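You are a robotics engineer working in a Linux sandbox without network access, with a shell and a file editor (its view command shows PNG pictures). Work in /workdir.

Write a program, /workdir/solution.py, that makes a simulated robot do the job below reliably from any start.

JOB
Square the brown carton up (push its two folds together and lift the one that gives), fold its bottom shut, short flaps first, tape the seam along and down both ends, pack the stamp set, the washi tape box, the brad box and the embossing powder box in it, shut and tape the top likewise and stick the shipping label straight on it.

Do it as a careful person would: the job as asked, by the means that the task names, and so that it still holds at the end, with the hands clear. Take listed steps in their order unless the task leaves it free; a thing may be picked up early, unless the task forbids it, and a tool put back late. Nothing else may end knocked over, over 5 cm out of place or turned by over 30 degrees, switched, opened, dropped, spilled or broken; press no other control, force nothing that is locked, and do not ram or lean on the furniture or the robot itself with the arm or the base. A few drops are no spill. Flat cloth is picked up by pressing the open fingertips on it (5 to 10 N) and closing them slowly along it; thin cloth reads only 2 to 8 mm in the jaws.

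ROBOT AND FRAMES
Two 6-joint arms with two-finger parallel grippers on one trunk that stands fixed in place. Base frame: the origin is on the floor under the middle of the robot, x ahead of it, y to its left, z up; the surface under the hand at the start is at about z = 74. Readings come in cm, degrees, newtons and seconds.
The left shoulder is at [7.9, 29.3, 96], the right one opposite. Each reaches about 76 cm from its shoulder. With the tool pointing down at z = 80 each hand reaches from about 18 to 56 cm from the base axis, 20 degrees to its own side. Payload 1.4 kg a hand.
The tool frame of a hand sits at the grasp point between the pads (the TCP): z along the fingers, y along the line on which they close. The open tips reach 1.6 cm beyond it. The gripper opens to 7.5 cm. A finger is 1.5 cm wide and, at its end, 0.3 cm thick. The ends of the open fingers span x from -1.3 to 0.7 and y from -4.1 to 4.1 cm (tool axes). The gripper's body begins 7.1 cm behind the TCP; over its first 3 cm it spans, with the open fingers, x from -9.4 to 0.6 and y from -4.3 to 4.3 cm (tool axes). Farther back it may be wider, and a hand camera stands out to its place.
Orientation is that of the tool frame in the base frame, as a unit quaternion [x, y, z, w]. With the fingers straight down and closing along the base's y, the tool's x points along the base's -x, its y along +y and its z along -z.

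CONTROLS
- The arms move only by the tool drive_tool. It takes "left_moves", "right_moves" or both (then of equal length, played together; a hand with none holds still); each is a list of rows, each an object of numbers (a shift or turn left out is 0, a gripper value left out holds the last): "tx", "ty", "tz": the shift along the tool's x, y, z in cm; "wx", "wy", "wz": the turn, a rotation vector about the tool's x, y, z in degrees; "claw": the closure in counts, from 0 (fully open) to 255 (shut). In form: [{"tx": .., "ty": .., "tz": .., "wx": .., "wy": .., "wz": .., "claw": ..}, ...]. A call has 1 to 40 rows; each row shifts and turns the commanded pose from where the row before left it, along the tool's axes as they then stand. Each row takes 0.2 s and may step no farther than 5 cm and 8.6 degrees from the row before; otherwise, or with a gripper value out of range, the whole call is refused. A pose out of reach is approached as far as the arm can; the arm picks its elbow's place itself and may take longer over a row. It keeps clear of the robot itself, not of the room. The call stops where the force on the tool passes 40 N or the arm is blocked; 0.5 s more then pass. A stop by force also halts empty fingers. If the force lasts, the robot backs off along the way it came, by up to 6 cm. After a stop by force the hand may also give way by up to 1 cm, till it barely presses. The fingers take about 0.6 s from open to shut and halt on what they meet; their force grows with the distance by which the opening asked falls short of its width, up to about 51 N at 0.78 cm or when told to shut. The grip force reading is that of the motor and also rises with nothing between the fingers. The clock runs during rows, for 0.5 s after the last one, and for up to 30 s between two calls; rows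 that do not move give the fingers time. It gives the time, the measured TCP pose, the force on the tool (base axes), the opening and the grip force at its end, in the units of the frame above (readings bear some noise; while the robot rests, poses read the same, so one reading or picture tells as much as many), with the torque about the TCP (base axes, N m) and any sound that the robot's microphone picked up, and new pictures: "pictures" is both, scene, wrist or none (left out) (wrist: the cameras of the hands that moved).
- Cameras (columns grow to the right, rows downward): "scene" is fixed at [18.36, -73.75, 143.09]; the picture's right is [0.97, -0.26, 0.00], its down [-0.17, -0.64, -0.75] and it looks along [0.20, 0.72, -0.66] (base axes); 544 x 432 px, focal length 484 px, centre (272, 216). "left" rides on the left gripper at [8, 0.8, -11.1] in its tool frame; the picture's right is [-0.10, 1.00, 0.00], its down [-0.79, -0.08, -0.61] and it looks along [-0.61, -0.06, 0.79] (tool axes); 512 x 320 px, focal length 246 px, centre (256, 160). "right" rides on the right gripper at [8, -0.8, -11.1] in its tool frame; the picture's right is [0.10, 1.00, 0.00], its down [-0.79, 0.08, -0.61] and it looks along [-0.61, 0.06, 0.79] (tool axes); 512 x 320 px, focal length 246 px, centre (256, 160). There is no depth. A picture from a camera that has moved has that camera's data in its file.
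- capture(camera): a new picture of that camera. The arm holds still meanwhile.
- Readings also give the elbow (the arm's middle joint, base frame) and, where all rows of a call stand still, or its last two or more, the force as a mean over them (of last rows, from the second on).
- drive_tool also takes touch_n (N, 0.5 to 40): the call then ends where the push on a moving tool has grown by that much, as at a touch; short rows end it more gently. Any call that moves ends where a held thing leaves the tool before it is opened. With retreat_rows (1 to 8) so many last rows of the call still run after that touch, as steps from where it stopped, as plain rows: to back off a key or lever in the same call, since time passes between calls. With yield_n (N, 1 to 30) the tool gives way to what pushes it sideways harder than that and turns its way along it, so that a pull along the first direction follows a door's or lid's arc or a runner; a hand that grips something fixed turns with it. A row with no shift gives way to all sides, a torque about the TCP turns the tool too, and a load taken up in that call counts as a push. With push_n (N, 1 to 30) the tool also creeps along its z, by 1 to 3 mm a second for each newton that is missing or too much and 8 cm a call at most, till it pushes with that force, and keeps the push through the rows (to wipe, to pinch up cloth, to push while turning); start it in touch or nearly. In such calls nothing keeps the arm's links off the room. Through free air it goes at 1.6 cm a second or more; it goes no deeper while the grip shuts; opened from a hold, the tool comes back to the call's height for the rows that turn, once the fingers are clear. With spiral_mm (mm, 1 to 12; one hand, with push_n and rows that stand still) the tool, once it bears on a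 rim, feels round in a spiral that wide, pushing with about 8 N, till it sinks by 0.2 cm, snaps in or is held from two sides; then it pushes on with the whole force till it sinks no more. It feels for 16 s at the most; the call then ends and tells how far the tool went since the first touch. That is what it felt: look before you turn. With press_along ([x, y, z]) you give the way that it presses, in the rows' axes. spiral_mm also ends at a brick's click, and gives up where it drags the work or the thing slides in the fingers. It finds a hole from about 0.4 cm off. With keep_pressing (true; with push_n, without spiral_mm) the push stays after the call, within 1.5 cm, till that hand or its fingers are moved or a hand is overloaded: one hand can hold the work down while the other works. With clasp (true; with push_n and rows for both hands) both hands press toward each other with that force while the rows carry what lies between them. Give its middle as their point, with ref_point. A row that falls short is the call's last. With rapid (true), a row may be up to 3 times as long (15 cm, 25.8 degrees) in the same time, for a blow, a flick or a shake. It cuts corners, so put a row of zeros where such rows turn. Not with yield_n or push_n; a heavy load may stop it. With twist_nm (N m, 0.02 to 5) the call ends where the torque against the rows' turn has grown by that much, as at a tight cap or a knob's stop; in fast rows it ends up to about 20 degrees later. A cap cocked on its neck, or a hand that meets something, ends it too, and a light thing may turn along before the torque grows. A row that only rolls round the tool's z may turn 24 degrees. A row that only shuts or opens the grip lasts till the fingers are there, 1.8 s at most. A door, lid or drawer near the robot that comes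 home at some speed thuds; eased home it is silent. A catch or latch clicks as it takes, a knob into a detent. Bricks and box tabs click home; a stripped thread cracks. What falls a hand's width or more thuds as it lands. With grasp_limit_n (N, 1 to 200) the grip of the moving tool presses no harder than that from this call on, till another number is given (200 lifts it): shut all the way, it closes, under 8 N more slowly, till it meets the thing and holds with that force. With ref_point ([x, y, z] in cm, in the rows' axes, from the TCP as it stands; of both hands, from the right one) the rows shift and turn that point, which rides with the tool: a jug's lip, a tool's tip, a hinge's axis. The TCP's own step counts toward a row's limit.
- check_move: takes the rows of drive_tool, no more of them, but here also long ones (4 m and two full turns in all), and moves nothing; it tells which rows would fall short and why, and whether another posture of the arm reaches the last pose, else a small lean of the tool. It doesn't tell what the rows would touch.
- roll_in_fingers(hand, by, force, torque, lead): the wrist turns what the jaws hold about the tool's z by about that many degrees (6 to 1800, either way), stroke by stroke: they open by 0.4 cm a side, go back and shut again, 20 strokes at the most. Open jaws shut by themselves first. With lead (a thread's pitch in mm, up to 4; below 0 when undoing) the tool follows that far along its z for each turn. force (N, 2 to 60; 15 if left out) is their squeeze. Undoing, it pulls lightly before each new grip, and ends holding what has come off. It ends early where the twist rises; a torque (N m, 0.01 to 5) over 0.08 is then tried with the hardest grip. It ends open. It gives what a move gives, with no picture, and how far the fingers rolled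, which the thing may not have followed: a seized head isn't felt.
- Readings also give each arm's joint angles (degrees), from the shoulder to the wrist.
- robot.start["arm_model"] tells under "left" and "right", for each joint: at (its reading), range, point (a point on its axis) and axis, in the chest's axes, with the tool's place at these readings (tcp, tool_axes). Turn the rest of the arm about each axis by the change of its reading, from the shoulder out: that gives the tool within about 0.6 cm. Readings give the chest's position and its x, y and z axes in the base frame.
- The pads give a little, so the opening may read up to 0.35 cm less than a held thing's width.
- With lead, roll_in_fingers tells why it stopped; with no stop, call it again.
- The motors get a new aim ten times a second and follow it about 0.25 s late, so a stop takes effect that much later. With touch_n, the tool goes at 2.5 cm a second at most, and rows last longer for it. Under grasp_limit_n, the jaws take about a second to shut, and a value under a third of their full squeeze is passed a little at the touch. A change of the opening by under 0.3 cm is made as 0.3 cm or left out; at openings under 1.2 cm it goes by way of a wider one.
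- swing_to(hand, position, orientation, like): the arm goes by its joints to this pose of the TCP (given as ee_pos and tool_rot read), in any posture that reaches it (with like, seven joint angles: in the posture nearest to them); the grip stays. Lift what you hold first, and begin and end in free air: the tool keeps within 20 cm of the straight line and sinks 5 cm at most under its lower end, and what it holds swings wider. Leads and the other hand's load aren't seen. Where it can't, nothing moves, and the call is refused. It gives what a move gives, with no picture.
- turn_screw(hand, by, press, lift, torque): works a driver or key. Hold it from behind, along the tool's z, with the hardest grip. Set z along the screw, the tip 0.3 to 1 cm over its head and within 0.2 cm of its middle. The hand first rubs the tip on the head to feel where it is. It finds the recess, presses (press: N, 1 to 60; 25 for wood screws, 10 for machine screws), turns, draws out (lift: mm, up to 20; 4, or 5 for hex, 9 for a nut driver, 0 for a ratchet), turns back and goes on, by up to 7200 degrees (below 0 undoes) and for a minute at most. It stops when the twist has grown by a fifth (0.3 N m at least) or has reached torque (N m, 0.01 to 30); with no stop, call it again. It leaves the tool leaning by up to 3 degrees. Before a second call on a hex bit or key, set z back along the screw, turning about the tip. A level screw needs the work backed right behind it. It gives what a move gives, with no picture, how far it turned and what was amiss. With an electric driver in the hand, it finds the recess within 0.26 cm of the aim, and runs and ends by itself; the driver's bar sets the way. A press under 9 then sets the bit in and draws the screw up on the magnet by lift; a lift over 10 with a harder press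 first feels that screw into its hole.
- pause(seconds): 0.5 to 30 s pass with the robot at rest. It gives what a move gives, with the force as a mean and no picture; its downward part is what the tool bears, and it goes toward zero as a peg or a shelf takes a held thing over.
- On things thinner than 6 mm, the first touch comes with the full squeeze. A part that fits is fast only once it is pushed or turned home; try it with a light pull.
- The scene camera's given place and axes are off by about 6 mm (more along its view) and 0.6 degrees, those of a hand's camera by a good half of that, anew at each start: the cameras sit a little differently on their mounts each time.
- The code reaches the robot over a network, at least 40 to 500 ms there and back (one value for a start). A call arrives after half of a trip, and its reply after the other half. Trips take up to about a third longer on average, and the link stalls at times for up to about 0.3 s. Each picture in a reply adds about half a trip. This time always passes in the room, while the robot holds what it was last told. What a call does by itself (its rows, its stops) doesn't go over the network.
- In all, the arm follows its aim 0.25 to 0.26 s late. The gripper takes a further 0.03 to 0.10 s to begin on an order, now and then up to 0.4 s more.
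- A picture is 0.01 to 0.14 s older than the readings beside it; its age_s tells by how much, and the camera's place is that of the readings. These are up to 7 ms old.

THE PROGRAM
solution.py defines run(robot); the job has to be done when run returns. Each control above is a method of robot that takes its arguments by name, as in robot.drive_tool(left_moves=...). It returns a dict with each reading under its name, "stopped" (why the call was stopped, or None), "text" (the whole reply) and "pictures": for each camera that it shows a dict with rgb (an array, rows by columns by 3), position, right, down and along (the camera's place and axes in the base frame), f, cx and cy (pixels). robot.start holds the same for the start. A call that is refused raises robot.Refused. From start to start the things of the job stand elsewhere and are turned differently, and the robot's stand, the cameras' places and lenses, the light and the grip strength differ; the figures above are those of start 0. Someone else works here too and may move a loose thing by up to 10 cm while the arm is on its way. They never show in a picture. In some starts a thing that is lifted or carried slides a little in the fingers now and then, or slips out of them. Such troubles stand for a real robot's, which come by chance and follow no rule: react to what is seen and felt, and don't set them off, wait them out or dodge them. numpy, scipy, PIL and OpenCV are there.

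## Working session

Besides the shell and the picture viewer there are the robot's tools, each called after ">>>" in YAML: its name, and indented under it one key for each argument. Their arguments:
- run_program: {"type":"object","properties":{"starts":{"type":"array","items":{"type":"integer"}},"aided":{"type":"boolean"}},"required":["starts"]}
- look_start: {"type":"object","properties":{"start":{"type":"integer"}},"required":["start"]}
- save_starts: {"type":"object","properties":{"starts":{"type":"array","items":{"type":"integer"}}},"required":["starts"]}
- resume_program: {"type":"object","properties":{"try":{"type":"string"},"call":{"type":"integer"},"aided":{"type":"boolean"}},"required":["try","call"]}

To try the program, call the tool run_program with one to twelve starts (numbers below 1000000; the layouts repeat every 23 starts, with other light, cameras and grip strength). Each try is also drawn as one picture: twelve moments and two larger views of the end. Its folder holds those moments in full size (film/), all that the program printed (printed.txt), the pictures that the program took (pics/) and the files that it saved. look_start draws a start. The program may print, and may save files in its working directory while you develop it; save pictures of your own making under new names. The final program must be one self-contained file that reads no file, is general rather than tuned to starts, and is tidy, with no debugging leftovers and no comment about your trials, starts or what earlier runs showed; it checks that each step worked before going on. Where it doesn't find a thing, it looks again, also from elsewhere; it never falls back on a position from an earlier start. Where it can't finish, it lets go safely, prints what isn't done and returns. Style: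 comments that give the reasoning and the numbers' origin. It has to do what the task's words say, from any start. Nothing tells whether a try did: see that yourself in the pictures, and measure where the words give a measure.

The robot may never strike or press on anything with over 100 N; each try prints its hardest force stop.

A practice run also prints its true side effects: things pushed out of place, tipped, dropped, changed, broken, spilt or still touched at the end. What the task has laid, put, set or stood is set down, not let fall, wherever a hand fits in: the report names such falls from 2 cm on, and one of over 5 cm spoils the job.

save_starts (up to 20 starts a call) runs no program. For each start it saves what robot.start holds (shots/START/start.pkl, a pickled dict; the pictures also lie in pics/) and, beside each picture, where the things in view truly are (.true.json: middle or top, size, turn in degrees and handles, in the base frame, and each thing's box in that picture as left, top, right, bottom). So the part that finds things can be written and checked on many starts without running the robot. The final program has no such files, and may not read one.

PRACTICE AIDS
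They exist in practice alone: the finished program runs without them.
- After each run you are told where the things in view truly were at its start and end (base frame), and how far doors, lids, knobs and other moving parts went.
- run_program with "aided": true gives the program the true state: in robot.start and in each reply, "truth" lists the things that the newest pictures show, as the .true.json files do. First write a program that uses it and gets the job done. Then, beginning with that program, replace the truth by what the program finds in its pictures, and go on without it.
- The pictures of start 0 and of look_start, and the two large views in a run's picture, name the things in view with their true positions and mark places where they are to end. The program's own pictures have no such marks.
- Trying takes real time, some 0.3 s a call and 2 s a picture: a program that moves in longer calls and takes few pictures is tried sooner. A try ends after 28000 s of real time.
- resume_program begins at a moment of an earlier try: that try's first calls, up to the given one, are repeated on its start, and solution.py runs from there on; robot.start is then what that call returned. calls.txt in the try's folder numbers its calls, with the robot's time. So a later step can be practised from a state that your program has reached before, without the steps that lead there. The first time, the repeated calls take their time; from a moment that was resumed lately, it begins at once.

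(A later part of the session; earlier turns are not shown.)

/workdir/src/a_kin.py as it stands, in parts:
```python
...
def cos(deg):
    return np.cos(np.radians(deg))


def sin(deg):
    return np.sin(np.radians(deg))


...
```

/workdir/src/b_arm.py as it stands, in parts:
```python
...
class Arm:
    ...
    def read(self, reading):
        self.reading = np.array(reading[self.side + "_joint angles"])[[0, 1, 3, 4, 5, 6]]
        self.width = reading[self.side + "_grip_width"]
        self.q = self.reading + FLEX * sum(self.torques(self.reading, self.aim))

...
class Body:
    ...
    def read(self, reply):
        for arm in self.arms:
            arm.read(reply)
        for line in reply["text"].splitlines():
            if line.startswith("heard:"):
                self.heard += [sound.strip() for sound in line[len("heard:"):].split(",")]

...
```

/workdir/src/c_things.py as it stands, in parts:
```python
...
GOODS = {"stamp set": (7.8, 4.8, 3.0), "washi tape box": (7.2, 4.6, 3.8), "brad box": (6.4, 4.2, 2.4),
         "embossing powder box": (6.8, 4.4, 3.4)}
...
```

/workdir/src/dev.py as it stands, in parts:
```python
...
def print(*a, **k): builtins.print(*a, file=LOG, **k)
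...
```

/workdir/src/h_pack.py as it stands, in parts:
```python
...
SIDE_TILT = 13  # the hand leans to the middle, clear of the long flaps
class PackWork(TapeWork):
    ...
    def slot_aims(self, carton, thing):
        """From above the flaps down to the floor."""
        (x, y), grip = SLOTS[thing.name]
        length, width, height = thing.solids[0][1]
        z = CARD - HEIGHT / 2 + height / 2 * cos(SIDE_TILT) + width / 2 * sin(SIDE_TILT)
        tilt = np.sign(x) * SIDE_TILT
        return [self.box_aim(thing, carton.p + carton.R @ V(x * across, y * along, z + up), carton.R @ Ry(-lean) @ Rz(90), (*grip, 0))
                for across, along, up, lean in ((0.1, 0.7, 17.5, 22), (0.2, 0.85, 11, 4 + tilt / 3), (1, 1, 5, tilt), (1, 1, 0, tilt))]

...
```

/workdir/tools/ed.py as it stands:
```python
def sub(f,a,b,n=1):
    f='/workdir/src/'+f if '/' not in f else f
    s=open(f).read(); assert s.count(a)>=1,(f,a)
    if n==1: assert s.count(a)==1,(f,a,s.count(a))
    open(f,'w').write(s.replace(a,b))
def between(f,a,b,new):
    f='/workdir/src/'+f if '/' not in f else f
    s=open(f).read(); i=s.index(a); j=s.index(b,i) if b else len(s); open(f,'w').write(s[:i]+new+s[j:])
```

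```bash
cd /workdir; export OMP_NUM_THREADS=1 OPENBLAS_NUM_THREADS=1; cp -r src bak/src_096; python - <<'E'
exec(open('tools/ed.py').read())
f='src/h_pack.py'
between(f,"# For each box: its place","\n\nclass PackWork",'''# For each box: its place in the carton with the hand's lean to the robot, and the grip (pitch, and how far off its
# middle). These leave the most room between the hand, the walls and the boxes before it, and keep the wrist's motor
# off the far long flap. The low boxes go under one short flap and the other end stays empty, so both can bend deep.
SLOTS = dict(zip(GOODS, (((3.2, -5.3, 18), (10, 2)), ((-2.6, 1.2, -8), (-5, -0.6)),
                         ((-2.4, -6.0, 0), (11, 1.5)), ((3.3, 2.5, 15), (-2, -2)))))
''')
print(open(f).read()[:900])
E
cat tools/ed.py
```

```text
# --------------------------------------------------------------------- packing

# For each box: its place in the carton with the hand's lean to the robot, and the grip (pitch, and how far off its
# middle). These leave the most room between the hand, the walls and the boxes before it, and keep the wrist's motor
# off the far long flap. The low boxes go under one short flap and the other end stays empty, so both can bend deep.
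SLOTS = dict(zip(GOODS, (((3.2, -5.3, 18), (10, 2)), ((-2.6, 1.2, -8), (-5, -0.6)),
                         ((-2.4, -6.0, 0), (11, 1.5)), ((3.3, 2.5, 15), (-2, -2)))))


class PackWork(TapeWork):
    def __init__(self, robot):
        super().__init__(robot)
        self.lifted = []  # the boxes that have been held over the carton
        self.label_stage = "on the feeder"

    @staticmethod
    def box_aim(thing, p, R, way):
        """The fingers 1.9 cm deep o
def sub(f,a,b,n=1):
    f='/workdir/src/'+f if '/' not in f else f
    s=open(f).read(); assert s.count(a)>=1,(f,a)
    if n==1: assert s.count(a)==1,(f,a,s.count(a))
    open(f,'w').write(s.replace(a,b))
def between(f,a,b,new):
    f='/workdir/src/'+f if '/' not in f else f
    s=open(f).read(); i=s.index(a); j=s.index(b,i) if b else len(s); open(f,'w').write(s[:i]+new+s[j:])
```

```bash
cd /workdir; cat src/e_bench.py
```

```text
# --------------------------------------------------------------- the workplace

CAMERA, CAMERA_RAY = V(8, 0, -11.1), unit(V(-0.37, 0, 0.976))  # the ray passes clear of the shut fingers
SPOTS = np.array([(x, y, TABLE + 2) for x in range(22, 72, 4) for y in range(-58, 30, 4)], float)  # the hands' reach
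# How far each part of the calibration may be off, from the robot's description.
ARM_SPREAD = V(1, 1.5, 1.5, 4, 2, 2, 1, 1.5, 0.5, 2, 0.5, 0.7, 0.2, 0.2, 0.2, 0.2, 0.2, 0.1)
SCENE_SPREAD = V(0.5, 0.5, 0.5, 0.8, 0.8, 0.8)


def in_view(aim, points):
    """Which points a hand's camera would show, well inside the picture and beside the shut fingers."""
    p, R = aim.pose()
    d = ((points - p) @ R - CAMERA) @ frame(V(-0.61, 0, 0.79), Y)
    u, v = 246 * d[:, :2].T / np.maximum(d[:, 2], 1)
    return (np.abs(u) < 230) & (-140 < v) & (v < 90) & (np.abs(u) > 48 + 0.8 * v) & (d[:, 2] < 62)


def showing(views, points, count):
    """So many of the views, those that have the most of the points in them."""
    return sorted(views, key=lambda view: -view.sees(view.project(points)).sum())[:count]


class SceneCamera:
    side = "scene"

    def __init__(self):
        self.error = np.zeros(6)


class Bench(Body):
    """The robot together with what it knows of the table and the things on it."""

    def __init__(self, robot):
        super().__init__(robot)
        self.scene, self.things, self.carton = SceneCamera(), make_things(), None
        self.gun, self.label = self.things["tape gun"], self.things["label"]
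        self.table = Box((75, 0, TABLE - 5), np.eye(3), (120, 200, 10))
        self.near_edge, self.fixtures = None, []
        self.watched = []  # pictures of the carton taken since it was last touched
        self.doubts = []  # the other shapes in which a step that went wrong may have left it
        self.put_back = None  # how to get rid of what a hand holds
        self.rng = np.random.default_rng(1)
        self.parking = {arm: self.parking_place(arm, robot.start["pictures"]["scene"]["position"]) for arm in self.arms}

    def obstacles(self, *but):
        solids = [thing for thing in (*self.things.values(), self.carton) if thing and thing.p is not None]
        return [self.table] + self.fixtures + [box for thing in solids if thing not in but for box in thing.boxes()]

    def go(self, aims, claws=None, but=(), pace=1.0):
        """Through free air; an idle other arm that is in the way is parked."""
        try:
            self.travel(aims, self.obstacles(*but), claws, pace)
        except NoWay:
            idle = [arm for arm in self.arms if arm not in aims and not arm.aim.push.any() and not len(arm.cargo)]
            for arm in idle or aims:
                self.travel({arm: self.parking[arm]}, self.obstacles(*but), pace=pace)
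            self.travel(aims, self.obstacles(*but), claws, pace)

    def park(self, *arms, claws=None):
        self.go({arm: self.parking[arm] for arm in arms}, claws)

    def parking_place(self, arm, eye):
        """A place beside the table's middle where the arm hides little from the scene camera."""
        rays = np.linspace(eye, SPOTS[SPOTS[:, 1] > -45], 40)

        def hides(aim):
            balls = arm.balls(arm.joints(aim)[0])[-34:]
            return (cdist(rays.reshape(-1, 3), balls[:, :3]) < balls[:, 3] + 1.5).reshape(40, -1).any(0).sum()

        turns = [Rz(arm.sign * angle) for angle in range(15, 130, 15)]
        return min((Aim(shoulder(arm.sign) + R @ V(23, 0, -2), R @ DOWN) for R in turns), key=hides)

    def look(self, *cameras):
        return [View(self.robot.capture(camera=c.side)["pictures"][c.side], c, self.arms) for c in cameras]

    def viewpoints(self, arm, target, near, far, lean, count, toward=-Z):
        """Reachable free aims from which the hand's camera sees the target, with their joint angles."""
        boxes, found, carton = self.obstacles(), [], self.carton
        aimed_at = [carton] if carton and Box(carton.p, carton.R, (WIDTH, LENGTH, HEIGHT)).distance(target) < 2.5 else []
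        blinds = [box for box in self.obstacles(*aimed_at) if box.distance(target) > 2]
        to_ray, other = frame(CAMERA_RAY, X).T, self.other(arm).balls(cargo=NOTHING)
        for _ in range(60 * count):
            ray = unit(toward + lean * np.cross(toward, self.rng.normal(size=3)))
            eye = target - self.rng.uniform(near, far) * ray
            aim = Aim(eye, frame(ray, self.rng.normal(size=3)) @ to_ray, CAMERA)
            if arm.margin(aim) > 8:
                q, line = arm.joints(aim)[0], np.c_[np.linspace(target, eye, 30), np.zeros(30)]
                if self.room({arm: q}, boxes) > 4.5 and min(clearance(line, blinds) - 1, separation(line, other) - 3) > 0:
                    found.append((aim, q))
                    if len(found) == count:
                        break
        return found

    def peer(self, arm, points, near=30, far=48, toward=-Z, lean=0.4):
        """A picture of as many of the points as can be, from a viewpoint that is quick to reach."""
        choice = self.viewpoints(arm, points.mean(0), near, far, lean, 30, toward)
        if not choice:
            return []
        self.go({arm: max(choice, key=lambda c: 400 * in_view(c[0], points).mean() - norm(c[1] - arm.q))[0]})
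        return self.look(arm)

    def scan(self):
        """Pictures that go over the whole table, piece by piece."""
        left = SPOTS
        for _ in range(8):
            choice = [(in_view(aim, left), arm, aim) for spot in self.rng.choice(left, 6) for arm in self.arms
                      if arm.sign * spot[1] > -18 for aim, _ in self.viewpoints(arm, spot, 36, 56, 0.4, 4)]
            if not choice or len(left) < 8:
                return
            seen, arm, aim = max(choice, key=lambda c: c[0].sum())
            self.go({arm: aim})
            yield self.look(arm)
            self.park(arm)
            left = left[~seen]

    # ------------------------------------------------------------ calibration

    def adjust(self, views, within):
        """Fit both arms, the cameras and the things' places to all the pictures at once."""
        things = list(self.things.values())
        owners = [*self.arms, self.scene]
        sights = [(k, *sight) for k, thing in enumerate(things) for sight in sights_of(thing, views, within)]
        spread = np.r_[ARM_SPREAD, ARM_SPREAD, SCENE_SPREAD]

        def misfits(x):
            errors = dict(zip(owners, np.split(x[:42], [18, 36])))
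            eyes = {view: view.pose(errors[view.owner]) for view in views}
            poses = [thing.on_table(y) for thing, y in zip(things, x[42:].reshape(-1, 3))]
            off = [s.misfit(poses[k][0] + points @ poses[k][1].T, eyes[s.view]) for k, s, points in sights]
            return np.concatenate(off + [2 * x[:42] / spread])  # the spokes of a patch err together

        x = np.concatenate([owner.error for owner in owners] + [thing.place() for thing in things])
        x = least_squares(misfits, x, ftol=1e-4, max_nfev=25).x
        for owner, error in zip(owners, np.split(x[:42], [18, 36])):
            owner.error = error
        for thing, y in zip(things, x[42:].reshape(-1, 3)):
            thing.p, thing.R = thing.on_table(y)
        for view in views:
            view.update()
        for arm in self.arms:
            arm.aim = Aim(*arm.pose(), at=O)
        return {owner: sum(agreement([(s, points)], things[k].p, things[k].R) for k, s, points in sights
                           if s.view.owner is owner) for owner in owners}

    def discover(self, views):
        """A first place for each thing not yet found, from whichever single picture shows it best."""
        for thing in self.things.values():
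            if thing.p is None:
                tries = [locate(thing, [view], self.plausible(thing)) for view in views]
                share, x = max(tries, key=lambda t: t[0])
                if share > 0.6 * len(thing.parts):
                    thing.p, thing.R = thing.on_table(x)

    def plausible(self, thing):
        """The test of a spot: within the arms' reach, and not on the gun, whose tape is orange too."""
        def test(spot):
            gun = thing is not self.gun and self.gun.p is not None and self.gun.boxes()
            return 14 < spot[0] < 95 and abs(spot[1]) < 72 and not (gun and clearance(V(*spot, 0)[None], gun) < 2)
        return test

    def survey(self):
        """Find everything, and learn where the hands truly are: their readings are some cm off."""
        # Until the things are found, the table's far part and a layer on all of it count as taken.
        self.fixtures = [Box((80, 0, 85), np.eye(3), (40, 200, 36)), Box((75, 0, 79), np.eye(3), (120, 200, 6))]
        views = [View(self.robot.start["pictures"][c.side], c, self.arms) for c in (self.scene, *self.arms)]
        self.park(*self.arms, claws=dict.fromkeys(self.arms, 0))
        views += self.look(self.scene)
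        for more in itertools.chain([[]], self.scan()):
            views += more
            self.discover(views)
            if all(thing.p is not None for thing in self.things.values()):
                break
        self.park(*self.arms)
        missing = [thing.name for thing in self.things.values() if thing.p is None]
        if missing:
            raise Trouble("cannot see the " + " or the ".join(missing))
        self.adjust(views, 9)
        marks = np.array([thing.p for thing in self.things.values()])
        for arm in self.arms:
            points = [c for c in self.viewpoints(arm, marks[:4].mean(0), 28, 55, 0.55, 200) if in_view(c[0], marks).sum() > 2]
            if arm is self.right:
                points += self.viewpoints(arm, self.gun.p, 30, 45, 0.4, 6)
            chosen = [(None, arm.q)]
            while len(chosen) < 13:  # postures as unlike as can be, the wrist's roll counting less
                chosen.append(max(points, key=lambda a: min(norm((a[1] - q) * V(1, 1, 1, 1, 1.3, 0.5)) for _, q in chosen)))
            chosen.pop(0)
            while chosen:
                aim, _ = chosen.pop(int(np.argmin([norm(q - arm.q) for _, q in chosen])))
                self.go({arm: aim})
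                views += self.look(arm)
            self.park(arm)
        self.adjust(views, 8)
        if min(self.adjust(views, 2.5)[arm] for arm in self.arms) < 15:
            raise Trouble("the hand cameras do not agree on where the things are")
        self.find_near_edge(views)
        self.find_flat_carton(views)
        self.find_leaflet(views)

    def find_flat_carton(self, views):
        """It lies with its bottom flaps toward the robot, somewhere between the arms."""
        flat = Carton(O, Ry(-90), 2).placed((42, -18), 0)
        flat = match_carton(flat, showing(views, flat.balls()[:, :3], 5), 22, 45)[0]
        self.carton, _, share = match_carton(flat, showing(views, flat.balls()[:, :3], 5), 2, 6)
        if share < 0.25:
            self.carton = flat
            self.watch_carton(*self.arms)

    def find_near_edge(self, views):
        """The table's edge is the strongest line across, short of all that stands on it."""
        nearest = min(box.corners()[:, 0].min() for thing in self.things.values() for box in thing.boxes())
        xs = np.arange(nearest - 12, nearest, 0.2)
        lines = np.array([cut_up(V(x, -40, TABLE), 52 * Y) for x in xs])
        scores = sum(view.along(view.ridges(4), lines)[0].sum(1) for view in showing(views, lines[:, :, 0], 8))
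        self.near_edge = xs[np.argmax(scores)] if scores.max() > 30 else nearest - 1

    def find_leaflet(self, views):
        """An A3 sheet leans on a stand behind the carton; if it is not made out, the far part stays taken."""
        foot, across, up = V(62, -18, TABLE), 42 * Y, V(14.6, 0, 26.5)
        a = foot - across / 2
        pieces = np.array(cut_up(a, across) + cut_up(a + up, across) + cut_up(a, up) + cut_up(a + across, up))
        views = showing(views, pieces[:, 0], 6)
        shift, angle, score, count = match_edges(views, [pieces] * len(views), foot, 20, 6)
        self.note("leaflet", foot + shift, angle, score / max(count, 40))
        self.fixtures = self.fixtures[:1]
        if score > 0.25 * max(count, 40):
            self.fixtures = [Box(foot + shift + Rz(angle) @ (share * up + 10 * X), Rz(angle), (21, 43, 3.4))
                             for share in np.linspace(0.06, 0.95, 8)]

    # ------------------------------------------------------------- looking again

    def update(self, thing, views, radii=(4, 16, 200)):
        """Take the thing's place from the pictures, if they show it."""
        test = self.plausible(thing)
        for radius in radii:
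            share, x = locate(thing, views, lambda spot: test(spot) and norm((spot - thing.p)[:2]) < radius + 4)
            if share > 0.55 * len(thing.parts):
                thing.p, thing.R = thing.on_table(x)
                return True
        return False

    def follow_things(self, views):
        """Whatever is no longer where it was may have been moved by some cm."""
        for thing in self.things.values():
            if thing.p is not None and thing is not self.label and not sights_of(thing, views, 1.5):
                if self.update(thing, views, [12]):
                    self.note("followed", thing, thing.place())

    def watch(self, thing, arm):
        """Look at a thing from near by; if it is not there, look for it all over the table."""
        for views in itertools.chain([self.peer(arm, thing.p[None], 24, 38) + self.look(self.scene)], self.scan()):
            if self.update(thing, views):
                return
        raise Trouble("cannot find the " + thing.name)

    def confirm(self, thing, arm):
        """A last look with the hand that is about to take it, which also cancels that hand's own error."""
        sights = sights_of(thing, self.look(arm), 2)
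        x = fit_pose(sights, thing.on_table, thing.place(), V(1, 1, 4))
        self.note("confirm", thing, x - thing.place(), agreement(sights, *thing.on_table(x)))
        if agreement(sights, *thing.on_table(x)) < 0.25:
            raise Trouble("the %s is not where it was" % thing.name)
        thing.p, thing.R = thing.on_table(x)

    def watch_carton(self, *arms, views=()):
        """Look at the carton with the scene camera and these hands, till its place and its flaps are sure."""
        for attempt in range(4):
            if attempt or not views:
                views = sum((self.peer(arm, self.carton.corners(), 30 + 4 * attempt, 48) for arm in arms), [])
            views = views + self.look(self.scene)
            near = match_carton(self.carton, views, 2, 8)
            wide = max((match_carton(shape, views, 13 + 3 * attempt, 40) for shape in (self.carton, *self.doubts)),
                       key=lambda fit: fit[1])
            carton, _, share = match_shear(wide if wide[1] > 1.15 * near[1] else near, views)
            self.note("watch", carton, share, carton.flaps[0])
            if share > 0.24 - 0.02 * attempt:
                self.carton, self.doubts, self.watched = carton, [], views
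                self.follow_things(views)
                return views
        raise Trouble("cannot make out the carton")

    def know_carton(self):
        """The pictures of the carton as it stands now."""
        return self.watched or self.watch_carton(*self.arms)

    def check_carton(self):
        """A last look from the hands' places before they touch it: someone may have moved it."""
        views = self.look(self.scene, *self.arms)
        near, wide = (match_carton(self.carton, views, *span) for span in ((0.9, 3), (11, 24)))
        self.note("check", near[0], near[2], wide[1] / near[1])
        if wide[2] > 0.2 and wide[1] > 1.35 * near[1]:
            raise Trouble("the carton is not where it was")

    def note(self, *a):
        pass

    # ------------------------------------------------------------------ planning

    def rate(self, arm, aims, boxes, touched=(), width=0):
        """Above 0 if the aims are in reach and clear of the boxes, up to 4 if amply so.

        Only the fingertips may come near the `touched` boxes.
        """
        margin, gap = min(arm.margin(aim) for aim in aims), 2.0
        if margin < 2:
            return margin - 12
        for aim in aims:
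            q = arm.joints(aim)[0]
            balls = arm.balls(q, width)
            gap = min(gap, clearance(balls, boxes) - 0.3, clearance(balls[TIP_BALLS:], touched) * 2,
                      clearance(np.vstack([balls, arm.balls(q, width, False)]), STAND) - 0.6)
            if gap < 0:
                return max(gap, -9)
        return gap + min(margin - 2, 12, 12 * gap) / 6

    def apart(self, aims, widths=None):
        """The gap between the arms at these aims, and at the commands for them, which the robot's guard goes by."""
        places = {arm: arm.joints(aim)[0] for arm, aim in aims.items()}
        commands = {arm: arm.command(places[arm], aim) for arm, aim in aims.items()}
        widths = widths or dict.fromkeys(aims, 0)
        return min(self.room(places, [], widths),
                   separation(*(arm.balls(q, widths[arm], False, NOTHING) for arm, q in commands.items())))

    def seize(self, arm, thing, aim, opening, width):
        """Grip a thing that is so wide; aim(place) is where the hand goes for it."""
        self.go({arm: backed(aim(thing.place()), 10)}, {arm: opening})
        self.confirm(thing, arm)
        self.move({arm: backed(aim(thing.place()), 3)})
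        self.settle(arm)
        self.move({arm: aim(thing.place())}, step=1)
        self.settle(arm)
        self.grip({arm: 0})
        self.note("seize", thing, arm.width, arm.point() - arm.aim.p)
        if not width - 0.7 < arm.width < width + 0.5:
            self.let_go(arm, opening)
            raise Trouble("missed the " + thing.name)

    def let_go(self, arm, opening):
        arm.load, arm.cargo, self.put_back = None, NOTHING, None
        self.grip({arm: opening})
        self.move({arm: backed(arm.aim, 6)})

    def cramped(self, arm):
        return min(clearance(arm.balls(), self.obstacles()), self.room({arm: arm.q}, [])) < 2.5

    def back_off(self, arm):
        """Draw the hand out into free air, by the way that has the most room."""
        def rate(aim):
            rating = self.rate(arm, [aim], self.obstacles(), (), arm.width)
            return min(rating, self.room({arm: arm.joints(aim)[0]}, [])) if rating > -9 else rating

        for _ in range(3):
            if not self.cramped(arm):
                return
            p, R = arm.pose()
            ways = [back * R[:, 2] + up * Z for back, up in ((-5, 3), (-5, 0), (0, 5), (-2, 2), (-2, 0))]
            ways += [up * Z + 4 * side for up in (2, 0) for side in (arm.sign * Y, X, -X)]
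            with contextlib.suppress(Stopped):
                self.move({arm: max((Aim(p + way, R, O) for way in ways), key=rate)}, step=1.2)

    def recover(self):
        """After a step went wrong: hands clear and empty, and nothing about the carton taken for granted."""
        self.watched = []
        for arm in self.arms:
            with contextlib.suppress(Stopped):
                self.move({arm: Aim(*arm.pose(), O)})
        for arm in self.arms:
            self.back_off(arm)
            if arm.adrift:
                self.realign(arm)
        if self.put_back:
            self.put_back()
        self.park(*self.arms)


def backed(aim, by):
    """The aim drawn back along the fingers."""
    return aim.moved(-by * aim.R[:, 2])


@contextlib.contextmanager
def as_if_holding(arm, load, cargo):
    before, (arm.load, arm.cargo) = (arm.load, arm.cargo), (load, cargo)
    yield
    arm.load, arm.cargo = before


def best(options, rate, enough=3.6):
    """The first option that rates well enough, else the best one; with its rating."""
    found = (None, -math.inf)
    for option in options:
        rating = rate(option)
        if rating > found[1]:
            found = (option, rating)
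        if rating >= enough:
            break
    return found
```

```bash
cd /workdir; export OMP_NUM_THREADS=1 OPENBLAS_NUM_THREADS=1; python - <<'E'
exec(open('tools/ed.py').read())
f='src/h_pack.py'
sub(f,"(x, y), grip = SLOTS[thing.name]","(x, y, tilt), grip = SLOTS[thing.name]")
sub(f,"""height / 2 * cos(SIDE_TILT) + width / 2 * sin(SIDE_TILT)
        tilt = np.sign(x) * SIDE_TILT
""","""height / 2 * cos(tilt) + width / 2 * abs(sin(tilt))
""")
E
(time SHOW=none python tools/world.py all) > /tmp/w.txt 2>&1; cut -c1-200 /tmp/w.txt | tail -40
```

```text
0 ok 26s calls 471 rows 4144 pics 141 | drag C(38,-18,-10)
1 ok 27s calls 462 rows 4082 pics 136 | 
2 ok 32s calls 460 rows 4165 pics 142 | drag C(32,-18,0) | !!room -0.1 upend.carry.move
3 ok 31s calls 472 rows 4157 pics 140 | AGAIN no room at the carton's folds | drag C(34,-16,-0)
4 ok 31s calls 474 rows 4263 pics 137 | 
5 ok 33s calls 477 rows 4309 pics 144 | drag C(36,-28,-0)
6 BAD 60s calls 394 rows 3356 pics 122 | drag C(36,-16,0) | AGAIN no place for the carton where the hands have room | FAIL taped2: no place for the carton where the hands have room ['retry', 'tape', '
7 ok 32s calls 455 rows 4089 pics 131 | 
8 ok 30s calls 475 rows 4234 pics 143 | 
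9 ok 33s calls 475 rows 4275 pics 142 | 
10 ok 33s calls 468 rows 4100 pics 134 | 
11 ok 31s calls 475 rows 4351 pics 143 | 
12 ok 26s calls 441 rows 3908 pics 136 | 
13 ok 36s calls 477 rows 4235 pics 138 | 
14 ok 33s calls 465 rows 4276 pics 137 | 
15 ok 41s calls 474 rows 4217 pics 135 | taped2 9s
16 ok 45s calls 475 rows 4226 pics 138 | taped2 8s
17 ok 48s calls 467 rows 4170 pics 133 | 
18 ok 35s calls 432 rows 4076 pics 131 | 
19 ok 38s calls 441 rows 3942 pics 132 | drag C(38,-24,-0) | !!margin left 0.0 shut.bend_shorts.move | taped2 8s
20 ok 48s calls 468 rows 4115 pics 134 | taped2 8s
21 ok 41s calls 456 rows 4160 pics 129 | 
22 ok 47s calls 474 rows 4229 pics 135 | 

real	7m11.533s
user	13m20.805s
sys	0m0.250s
```

```bash
cd /workdir; cat src/g_tape.py
```

```text
# ---------------------------------------------------------------------- taping

# The gun's handle is taken with the camera over the roll: only so can the wrist turn it nose down.
GRIP, HOLD, HANDLE_WIDTH = V(-5.8, -1.7, -0.4), Ry(-20) @ np.diag([1.0, -1.0, -1.0]), 2.1
GUN_WEIGHT, GUN_MIDDLE = 4.5, V(2.5, 0, 0)
GUN_BALLS = np.array([(*p, 2.8) for p in ring(ROLL, 2.3)[::3]] + [(x, -1.8, 0, 1.7) for x in range(-14, -2, 3)]
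                     + [(*p, z, 1.3) for p in (ROLLER[:2], (12.5, -2.8), (10.5, -3.5)) for z in (-1.6, 0, 1.6)])
NOSE_DOWN = frame(-X, -Z)  # the gun's axes in the carton's
# The roller's way: y, z over the rim, the gun's lean, and the push along y and downward. The roller's radius
# is 1.2. On the far wall the gun has to lean by over 50 degrees, or its blade meets the rim and cuts.
WALL, TOP, TAIL, NEAR_LEAN, FAR_LEAN = END + 1.2, CARD + 1.5, 5.6, 20, -55
OWN_TAIL = 3.2  # lower down the roller may be on the other strip's tail, and a snap there means no gap
FIRST_HALF = [(-7, 15), (-3.5, 5)]
SECOND_HALF = [(0, -5), (3, -15), (6, -33), (9.5, FAR_LEAN)]
CUT = [(WALL + 1.5, -5.3, -45), (WALL + 4, -4, -33), (WALL + 3, 5, -22)]
STICK, PRESS = 6, 15  # N: tape takes from about 4 on; the left hand keeps the carton from sliding away under that
BAND = np.linspace(V(10.3, -2, 0.1), V(13.1, -5.9, 0.1), 8)  # the middle of the tape between the roll and the roller
TAPE_WIDTH = 4.8


class TapeWork(CartonWork):
    def __init__(self, robot):
        super().__init__(robot)
        self.gun_home = self.gun_rest = None
        self.hold = HOLD  # the tool's axes in the gun's frame
        self.steer = 0.0  # how far beside the seam the roller is sent, so that it runs on it
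        self.strips = 0

    def gun_point(self, point, p, G, push=O):
        """The aim that brings this point of the held gun to p, with the gun's axes G."""
        return Aim(p, G @ self.hold, (point - GRIP) @ self.hold, push)

    def held_gun(self):
        """Its load and its shape in the tool's axes."""
        return (GUN_WEIGHT, (GUN_MIDDLE - GRIP) @ self.hold), np.c_[(GUN_BALLS[:, :3] - GRIP) @ self.hold, GUN_BALLS[:, 3]]

    def bear_gun(self):
        self.right.load, self.right.cargo = self.held_gun()

    # ------------------------------------------------------- the gun on the table

    def slide_aim(self, place, way):
        back, pitch = way
        p, G = self.gun.on_table(place)
        return Aim(p + G @ V(-back, *GRIP[1:]), G @ Ry(-pitch) @ DOWN, O)

    def plan_slide(self, start, goal):
        def rate(way):
            aims = [self.slide_aim(place, way) for place in (start, goal)]
            return self.rate(self.right, aims + [backed(aim, 10) for aim in aims], self.obstacles(self.gun)[1:], (), 5)

        return best(itertools.product((7.5, 10, 12.5), (0, 15, -10, 30)), rate, 3)

    def slide_gun(self, goal):
        arm, start = self.right, self.gun.place()
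        way, rating = self.plan_slide(start, goal)
        if rating < -0.5:
            raise Trouble("the tape gun is out of reach")
        self.seize(arm, self.gun, lambda place: self.slide_aim(place, way), 5.5, HANDLE_WIDTH)
        self.move({arm: [self.slide_aim(start + share * (goal - start), way) for share in (0.33, 0.67, 1)]}, 1, 3)
        self.settle(arm, within=0.6)
        self.gun.p, self.gun.R = self.gun.on_table(goal)
        self.let_go(arm, 5)
        self.watch(self.gun, arm)

    def lift_aims(self, place, tip):
        """The gun would sag in the jaws if lifted flat, so it is first tipped up on the rim of its roll."""
        p, G = self.gun.on_table(place)
        rim = ROLL + V(0, 4.9, -2.8)
        aims = [self.gun_point(rim, p + G @ rim, G @ Rx(-angle)) for angle in (0, tip)]
        return aims + [aims[1].moved(9 * Z)]

    def plan_lift(self, place):
        def rate(tip):
            aims = self.lift_aims(place, tip)
            rating = self.rate(self.right, aims + [backed(aims[0], 10)], self.obstacles(self.gun)[1:], (), 5)
            return rating * min(1, tip / 60)**2

        return best((70, 60, 45), rate, 2.6)

    def stage_gun(self):
        """Slide it aside, out of the carton's way, and turn it till the wrist can take it."""
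        self.watch(self.gun, self.right)
        start = self.gun.place()
        if self.gun_home is None:
            self.gun_home = start
        roll = self.gun.on_table(self.gun_home)[0] + Rz(self.gun_home[2]) @ ROLL
        boxes, trial = self.obstacles(self.gun)[1:] + STAND, make_things()["tape gun"]

        def rate(place):
            trial.p, trial.R = trial.on_table(place)
            balls = np.c_[trial.p + GUN_BALLS[:, :3] @ trial.R.T, GUN_BALLS[:, 3]]
            rating = min(self.plan_lift(place)[1], 1 + clearance(balls, boxes))
            return min(rating, self.plan_slide(start, place)[1], self.plan_slide(self.gun_home, place)[1]) \
                if rating > 0 else rating

        # The table is only known to reach as far as the handle lay, 6 cm beyond the roll's middle.
        options = sorted(itertools.product(range(0, -17, -4), (-6, -3, 0, 3), range(10, 71, 5)),
                         key=lambda o: -o[0] / 2 + 2 * o[1] + o[2] / 5)
        places = [V(*(roll + V(dx, dy, 0) - Rz(self.gun_home[2] + a) @ ROLL)[:2], self.gun_home[2] + a)
                  for dx, dy, a in options if roll[0] + dx > self.near_edge + 3]
        goal, rating = best(places, rate, 2.6)
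        self.note("stage", start, goal, rating)
        if rating < 0:
            raise Trouble("no place from which to take the tape gun")
        self.slide_gun(goal)

    def restore_gun(self):
        for _ in range(3):
            self.watch(self.gun, self.right)
            off = self.gun.place() - self.gun_home
            if norm(off[:2]) < 2 and abs(wrap(off[2])) < 10:
                return
            self.slide_gun(self.gun.place() - V(*off[:2], wrap(off[2])))
        raise Trouble("the tape gun is not back in its place")

    def take_gun(self):
        arm = self.right
        self.watch(self.gun, arm)
        if self.plan_lift(self.gun.place())[1] < 0.5:
            self.stage_gun()
        tip = self.plan_lift(self.gun.place())[0]
        self.seize(arm, self.gun, lambda place: self.lift_aims(place, tip)[0], 5.5, HANDLE_WIDTH)
        _, tipped, up = self.lift_aims(self.gun.place(), tip)
        self.move({arm: tipped}, swing=4)
        self.bear_gun()
        self.gun_rest, self.gun.p, self.put_back = self.gun.place(), None, self.lay_gun_down
        self.move({arm: up}, step=1.5)

    def lay_gun_down(self):
        arm = self.right
        flat, tipped, up = self.lift_aims(self.gun_rest, self.plan_lift(self.gun_rest)[0])
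        if arm.width > HANDLE_WIDTH / 2:
            self.go({arm: up}, pace=0.7)
            self.move({arm: tipped}, step=1)
            arm.load = None
            self.move({arm: flat}, swing=4)
        self.gun.p, self.gun.R = self.gun.on_table(self.gun_rest)
        self.hold = HOLD
        self.let_go(arm, 5.5)

    # -------------------------------------------------------- the gun in the hand

    def measure_gun(self, views):
        """The gun turns in the jaws at times, and the roller has to keep within 1.4 cm of the seam.

        The band of tape is found in the same pictures as the carton, so the camera's own error cancels.
        """
        p, R = self.right.pose()
        across, angles = np.arange(-3.9, 4, 0.2), np.arange(-25, 25, 0.25)
        inside = np.abs(across) < TAPE_WIDTH / 2
        points = p + np.array([(BAND[:, None] + across[:, None] * Z - GRIP) @ (R @ HOLD.T @ Ry(a)).T for a in angles])
        scores = sum(view.shows("tape", points).mean(1) @ np.where(inside, 1, -1.5) for view in views) / inside.sum()
        if scores.max() < 0.4:
            raise Trouble("cannot see how the tape gun sits in the hand")
        angle = angles[scores > 0.85 * scores.max()].mean()
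        self.hold = Ry(-angle) @ HOLD
        self.bear_gun()
        self.note("gun", angle, scores.max(), len(views))
        if abs(angle) > 12:
            raise Trouble("the tape gun has turned in the jaws")

    def gun_aim(self, carton, y, z, lean, along=0.0, down=0.0):
        G = carton.R
        return self.gun_point(ROLLER, carton.p + G @ V(0, y, HEIGHT / 2 + z), G @ Rx(lean) @ NOSE_DOWN, G @ V(0, along, -down))

    @staticmethod
    def press_aim(carton, way, up=0.0, force=0.0):
        """The left fingertips on the top, at x and y, the hand swung, laid over and rolled so far."""
        x, y, swing, lean, roll = way
        return Aim(carton.p + carton.R @ V(x, y, HEIGHT / 2 + CARD + up),
                   carton.R @ Rz(-swing) @ Rx(-lean) @ Rz(-roll) @ DOWN,
                   V(0.6, 0, 1.6) if roll > 45 else V(-0.3, 0.3, 1.6), -force * Z)

    def plan_taping(self, carton):
        """The left hand first holds both flaps ahead of the gun, then the far one beside the gun's way."""
        shut = carton.folded(0, 90, 90)
        boxes, left, right = self.obstacles(self.carton), self.left, self.right
        top = [(y, TOP, lean, 1, STICK) for y, lean in FIRST_HALF[-1:] + SECOND_HALF[1::2]]
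        keys = [(-WALL - 2.5, -TAIL, NEAR_LEAN), (-WALL, -TAIL, NEAR_LEAN, STICK), *top, (WALL, -2, FAR_LEAN, -STICK),
                (WALL, -TAIL, FAR_LEAN, -STICK), *CUT[1:]]
        near, far = ([self.gun_aim(shut, *key) for key in part] for part in (keys[:3], keys[2:]))
        with as_if_holding(right, *self.held_gun()):
            ratings = [self.rate(right, near + far[1:], boxes, (), HANDLE_WIDTH)]
            if ratings[0] < 0:
                return None, ratings[0]

            def rate(way, guns, width, force):
                aims = [self.press_aim(shut, way, *key) for key in ((0,), (0, force), (6.5 if width else 3,))]
                rating = self.rate(left, aims, boxes, shut.boxes(), width)
                widths = {left: width / 2, right: HANDLE_WIDTH}
                return min(rating, *(2 * self.apart({left: aims[1], right: gun}, widths) - 1 for gun in guns)) \
                    if rating > 0 else rating

            ahead = best([(0, 6, 0, lean, 90) for lean in (40, 48, 32, 56)], lambda way: rate(way, near, 7, PRESS), 2.5)
            beside = best([(5.6, y, swing, lean, roll) for y in (6, 8.5) for lean in (77, 68, 55) for roll in (90, 15)
                           for swing in (40, 50, 60, 30, 20)], lambda way: rate(way, far, 0, PRESS), 2)
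        return (ahead[0], beside[0]), min(*ratings, ahead[1], beside[1])

    def roll(self, *keys, step=0.5):
        """Move the roller through these keys; gives the y and z that it has got to."""
        carton, aside = self.carton, (0, 0, 0.7, -0.7)[self.strips % 4]
        aims = [self.gun_aim(carton, *key) for key in keys]
        self.move({self.right: [aim.moved((self.steer + aside) * carton.R[:, 0], aim.push) for aim in aims]}, step=step, swing=3)
        x, y, z = carton.R.T @ (self.right.point() - carton.p) - HEIGHT / 2 * Z
        self.steer = np.clip(self.steer - 0.6 * (x - aside), -1, 1)
        self.note("roll", keys[-1], V(x, y, z))
        return y, z

    def roll_along(self, keys, y, z):
        """Along the top, from the height that the roller has been found at, so that it presses as much as told."""
        for goal, lean in keys:
            if goal > y:
                y, z = self.roll((goal, min(z, TOP + 0.5), lean, 1, STICK))
        return z

    def roll_up(self):
        """Up the near wall. The arm is soft, so the wall is felt for and the roller pressed down only past the rim."""
        wall = self.roll((-WALL, -TAIL, NEAR_LEAN), (-WALL, -TAIL, NEAR_LEAN, 4))[0]
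        if abs(wall + WALL) > 2.5:
            raise Trouble("the roller missed the carton's end")
        for force in STICK + V(0, 2):
            self.roll((wall, -TAIL, NEAR_LEAN, force), (wall, -OWN_TAIL, NEAR_LEAN, force, -1))
            if "rip" in self.heard:
                break
        else:
            raise Trouble("the tape does not take")
        self.heard = []
        self.roll((wall, -1, NEAR_LEAN, force, -1), (wall, -0.5, NEAR_LEAN, 4, -1))
        for height in np.arange(0.2, 4, 0.6):
            y, z = self.roll((wall, height, NEAR_LEAN, 3, -0.5))
            if y > wall + 1.5 and z > 0.8:
                return self.roll_along(FIRST_HALF, *self.roll((y, TOP, NEAR_LEAN, 0, STICK)))
        raise Trouble("the roller does not get over the rim")

    def roll_down(self, top):
        """Over the far rim till the roller drops, and only well below it hard against the wall, or it would jump back up."""
        top = self.roll_along(SECOND_HALF, -END, top)
        for ahead in np.arange(10, 15, 0.7):
            wall, z = self.roll((ahead, top, FAR_LEAN, 0.5, 3), step=0.3)
            if z < top - 0.9:
                break
        else:
            raise Trouble("the roller does not find the far rim")
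        for down in np.arange(2.5, 7, 0.6):
            wall, z = self.roll((wall, top - down, FAR_LEAN, -1.5, 0.5), step=0.3)
            if z < top - 2.6:
                break
        else:
            raise Trouble("the roller does not get down the far end")
        before = len(self.heard)
        self.roll((wall, z, FAR_LEAN, -STICK, 1), (wall, -OWN_TAIL, FAR_LEAN, -STICK, 1), step=0.3)
        whole = "snap" not in self.heard and "rip" in self.heard[before:] and self.heard.count("rip") >= 8
        self.note("heard", self.heard)
        self.roll((wall, -TAIL, FAR_LEAN, -STICK, 1), step=0.3)
        return whole

    def lay_strip(self):
        """Up the near end, along the seam, down the far end. Tape rips as it comes off the roll, and snaps at a gap."""
        left, right = self.arms
        waiting = [self.gun_aim(self.carton, -WALL - gap, z, NEAR_LEAN) for z in (1, -2, -5) for gap in (6, 4.5)]
        self.go({right: best(waiting, lambda aim: self.rate(right, [aim], self.obstacles(), (), HANDLE_WIDTH), 2.5)[0]}, pace=0.7)
        points = np.vstack([self.carton.corners()[::3], np.tile(right.point(), (12, 1))])
        views = sum((self.peer(left, points, 30, 46, unit(self.carton.R @ V(0, -slant, -1)), 0.2) for slant in (0.2, 0.7)), [])
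        self.measure_gun(self.watch_carton(left, views=views))
        carton = self.carton
        ways, rating = self.plan_taping(carton)
        if rating < -0.5:
            raise Trouble("no room for the tape gun")
        ahead, beside = ways

        def press(way, *keys):
            self.move({left: [self.press_aim(carton, way, *key) for key in keys]}, step=0.8)
            self.note("press", carton.R.T @ (left.point() - left.aim.p))

        self.go({left: self.press_aim(carton, ahead, 8)}, {left: 7})
        self.check_carton()
        self.watched, self.doubts = [], [carton.folded(0, 54, 54), carton.folded(0, 90, 90)]
        press(ahead, (6.5,), (3, 3), (0, 9), (0, PRESS))
        if left.point()[2] > left.aim.p[2] + 1.8:
            raise Trouble("the long flaps do not lie down")
        self.grip({left: 3.5})
        carton.flaps[0, ::2], self.heard, self.steer = 90, [], 0
        self.move({right: [self.gun_aim(carton, -WALL - gap, -TAIL, NEAR_LEAN) for gap in (4, 2.5)]})
        self.settle(right)
        top = self.roll_up()
        press(ahead, (0,), (4,))
        self.go({left: self.press_aim(carton, beside, 3)}, {left: 0})
        press(beside, (0,), (0, PRESS))
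        whole = self.roll_down(top)
        self.roll(*CUT)
        press(beside, (0,), (3,))
        self.park(left)
        if not whole:
            raise Trouble("the tape did not stick all the way")

    def bare_spots(self, views, path, normal):
        """How many points of a line on the carton look like the bare card beside it in every picture that has them."""
        carton, differences = self.carton, []
        for view in views:
            points = carton.p + (path[:, None] + np.outer((-4.2, -3.6, -1.2, -0.6, 0.6, 1.2, 3.6, 4.2), X)) @ carton.R.T
            pixels = view.project(points)
            if unit(view.eye[0] - points.mean((0, 1))) @ carton.R @ normal > 0.2:
                shade = np.log(view.rgb[view.index(pixels)] + 4.0)
                beside = [np.linalg.norm(shade[:, 2:6].mean(1) - side.mean(1), axis=1) for side in (shade[:, :2], shade[:, 6:])]
                differences.append(np.where(view.sees(pixels).all(1), np.min(beside, axis=0), -1))
        self.note("bare", normal, *[str(np.round(10 * d).astype(int)) for d in differences])
        most = np.max(differences + [np.full(len(path), -1)], axis=0)
        return ((0 <= most) & (most < 0.17)).sum()

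    def check_tape(self):
        """Look at the seam and at both ends."""
        carton = self.carton
        ends = {arm: V(0, arm.sign * END, HEIGHT / 2) - np.outer((1, 2, 3, 4), Z) for arm in self.arms}
        views = sum((self.peer(arm, carton.p + ends[arm] @ carton.R.T, 22, 44, unit(carton.R @ V(0, -arm.sign, -1)), 0.3)
                     for arm in self.arms), [])
        views += self.watch_carton(*self.arms)
        bare = self.bare_spots(views, V(0, 0, HEIGHT / 2 + CARD) + np.outer(np.arange(-9, 10), Y), Z)
        if bare + sum(self.bare_spots(views, ends[arm], arm.sign * Y) for arm in self.arms) > 1:
            raise Trouble("there is a gap in the tape")

    def tape(self):
        self.bring(lambda carton: self.plan_taping(carton)[1], (35, 28, 42, 20), V(43, -18))
        self.take_gun()
        try:
            self.lay_strip()
            self.lay_gun_down()
            self.check_tape()
        except Trouble:
            self.strips += 1
            raise
        self.strips = 0
```

```bash
cd /workdir; export OMP_NUM_THREADS=1 OPENBLAS_NUM_THREADS=1; SHOW=bring,pull python tools/world.py 6 2>&1 | cut -c1-900; cat tools/world.py; cat exp/full.py
```

```text
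6 BAD 82s calls 394 rows 3356 pics 122 | drag C(36,-16,0) | bring -0.4 C(40,-16,-5) 2.5 | bring -44.5 C(40,-14,15) 2.7 | bring -0.2 C(42,-18,35) 2.2 | bring -0.4 C(40,-14,-5) 3.4 | bring 0.3 C(40,-22,15) 2.1 | bring -2.2 C(42,-16,35) -0.0 | AGAIN no place for the carton where the hands have room | FAIL taped2: no place for the carton where the hands have room ['retry', 'tape', 'bring']
# planning-only dry run over layouts: world.py 0-22 [from_step] [-v]
exec(open('/workdir/tools/lib.py').read())
import sys
LAY=json.load(open('/workdir/tools/layouts.json')); VERB='-v' in sys.argv
def fmt(a):
    if isinstance(a,Carton): return 'C(%.0f,%.0f,%.0f)'%(*a.p[:2],heading(a.R))
    if isinstance(a,Thing): return a.name[:5]
    if isinstance(a,(float,np.floating)): return '%.1f'%a
    if isinstance(a,np.ndarray): return str(np.round(a,1).tolist())
    if isinstance(a,(tuple,list)): return '('+' '.join(map(fmt,a))+')'
    return str(a)
SHOW=os.environ.get('SHOW','bring').split(',')
class Rb:
    def pause(s,**k): pass
class FV:
    def shows(s,*a): return V(1)
def print(*a,**k):
    if a and a[0]=='Trying again:': B.out.append('AGAIN %s'%a[1])
    else: __import__('builtins').print(*a,**k)
class Dry(Job):
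    def note(s,*a):
        if a[0] in SHOW or VERB: s.out.append(' '.join(map(fmt,a)))
    def survey(s):
        L=s.L
        for k,x in L['things'].items(): t=s.things[k]; t.p,t.R=t.on_table(V(*x))
        if s.label.R[0,0]<0: s.label.R=s.label.R@Rz(180)
        s.gun.p,s.gun.R=s.gun.on_table(V(37.4+L['dx'],-46.9+L['dy'],10))
        s.carton=Carton(O,Ry(-90),2).placed(L['flat'][:2],L['flat'][2]); s.fixtures=[]
        s.near_edge=16+L['dx']
        s.fixtures=[Box(V(L['leaf'],-18.4+L['dy'],TABLE)+share*V(14.6,0,26.5)+10*X,np.eye(3),(21,43,3.4)) for share in np.linspace(.06,.95,8)]
        s.park(*s.arms,claws=dict.fromkeys(s.arms,0))
    def look(s,*c): s.pics+=len(c); return []
    def watch(s,t,arm): s.peer(arm,t.p[None],24,38)
    def watch_carton(s,*arms,views=()):
        if not views:
            for a in arms: s.peer(a,s.carton.corners(),30,48)
        s.watched=[1]; s.doubts=[]; return []
    def pause(s,t): pass
    def measure_flaps(s): s.know_carton(); return s.carton.flaps[0,::2],s.carton.flaps[0,1::2]
    def in_carton(s,t): return True
    def bare_spots(s,*a): return 0
    def look(s,*c): s.pics+=len(c); return [FV()] if traceback.extract_stack()[-2].name=='peel_label' else []
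    def roll(s,*keys,step=.5):
        y,z=Job.roll(s,*keys,step=step); s.heard.append('rip')
        if keys[-1][2]==NEAR_LEAN and z>.5 and y<-11: return y+2,1.6
        if y>10.5 and z>1: return 11.6,0
        return y,z
    def check_carton(s): s.pics+=3
    def confirm(s,t,a): s.expect=HANDLE_WIDTH if t is s.gun else 0 if t is s.label else t.solids[0][1][1]
    def measure_gun(s,v): pass
    def drag(s,g): s.out.append('drag '+fmt(g)); Job.drag(s,g)
    def play(s,poses,claws=None,**k):
        s.calls+=1; s.rows+=len(next(iter(poses.values())))
        for arm,P in poses.items():
            m=min(min((q-Q_LOW).min(),(Q_HIGH-q).min(),8*sp) for q,sp in (inverse(arm.sign,*x) for x in P))
            if m<1.05: s.out.append('!!margin %s %.1f %s'%(arm.side,m,'.'.join(f.name for f in traceback.extract_stack()[-5:-2])))
            arm.q=arm.joints(arm.aim)[0]; arm.reading=arm.q.copy()
            if claws and arm in claws:
                arm.width=claws[arm] or s.expect*(traceback.extract_stack()[-3].name=='seize')
        r=s.room({a:a.q for a in poses},s.fixtures)
        if r<0.3: s.out.append('!!room %.1f %s'%(r,'.'.join(f.name for f in traceback.extract_stack()[-5:-2])))
def mk(n):
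    global B
    r=Rb(); r.start=pickle.load(open(f'/workdir/shots/{n}/start.pkl','rb')); b=Dry(r); b.L=LAY[str(n)]; b.out=[]; b.calls=b.rows=b.pics=b.expect=0; B=b
    return b
def empty():
    b=mk(13); b.survey(); b.fixtures=[]; b.carton=None
    for t in b.things.values(): t.p=None
    return b
def grid(f,yaws,xs=range(50,29,-2),ys=range(-2,-31,-2)):
    print('   '+'  '.join(('yaw %d'%a).ljust(len(ys)) for a in yaws),' y',ys[0],'..',ys[-1])
    for x in xs:
        print(x,'  '.join(''.join('.' if r<0 else str(int(r)) for r in (f(x,y,a) for y in ys)) for a in yaws))
def go(n):
    b=mk(n)
    t0=time.time(); ok=True
    for name,step in b.steps():
        t=time.time()
        try: b.retry(step,3)
        except Trouble as e: b.out.append('FAIL %s: %s %s'%(name,e,[f.name for f in traceback.extract_tb(e.__traceback__)[1:]])); ok=False; break
        except Exception: b.out.append(traceback.format_exc()[-260:]); ok=False; break
        if time.time()-t>8: b.out.append('%s %.0fs'%(name,time.time()-t))
        if name==STOP: break
    return '%d %s %.0fs calls %d rows %d pics %d | '%(n,'ok' if ok else 'BAD',time.time()-t0,b.calls,b.rows,b.pics)+' | '.join(dict.fromkeys(b.out))
STOP=([a for a in sys.argv[2:] if a[0]!='-']+[None])[0]
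if __name__=='__main__':
    from multiprocessing import Pool
    ns=list(range(23)) if sys.argv[1]=='all' else list(map(int,sys.argv[1].split(',')))
    with Pool(2) as p:
        for o in p.imap(go,ns): print(o,flush=True)
QUIET=('pair','roll','press','heard','bare','ways','touch','flat','check','lift','up','confirm')
def main(b):
    steps(b)
```

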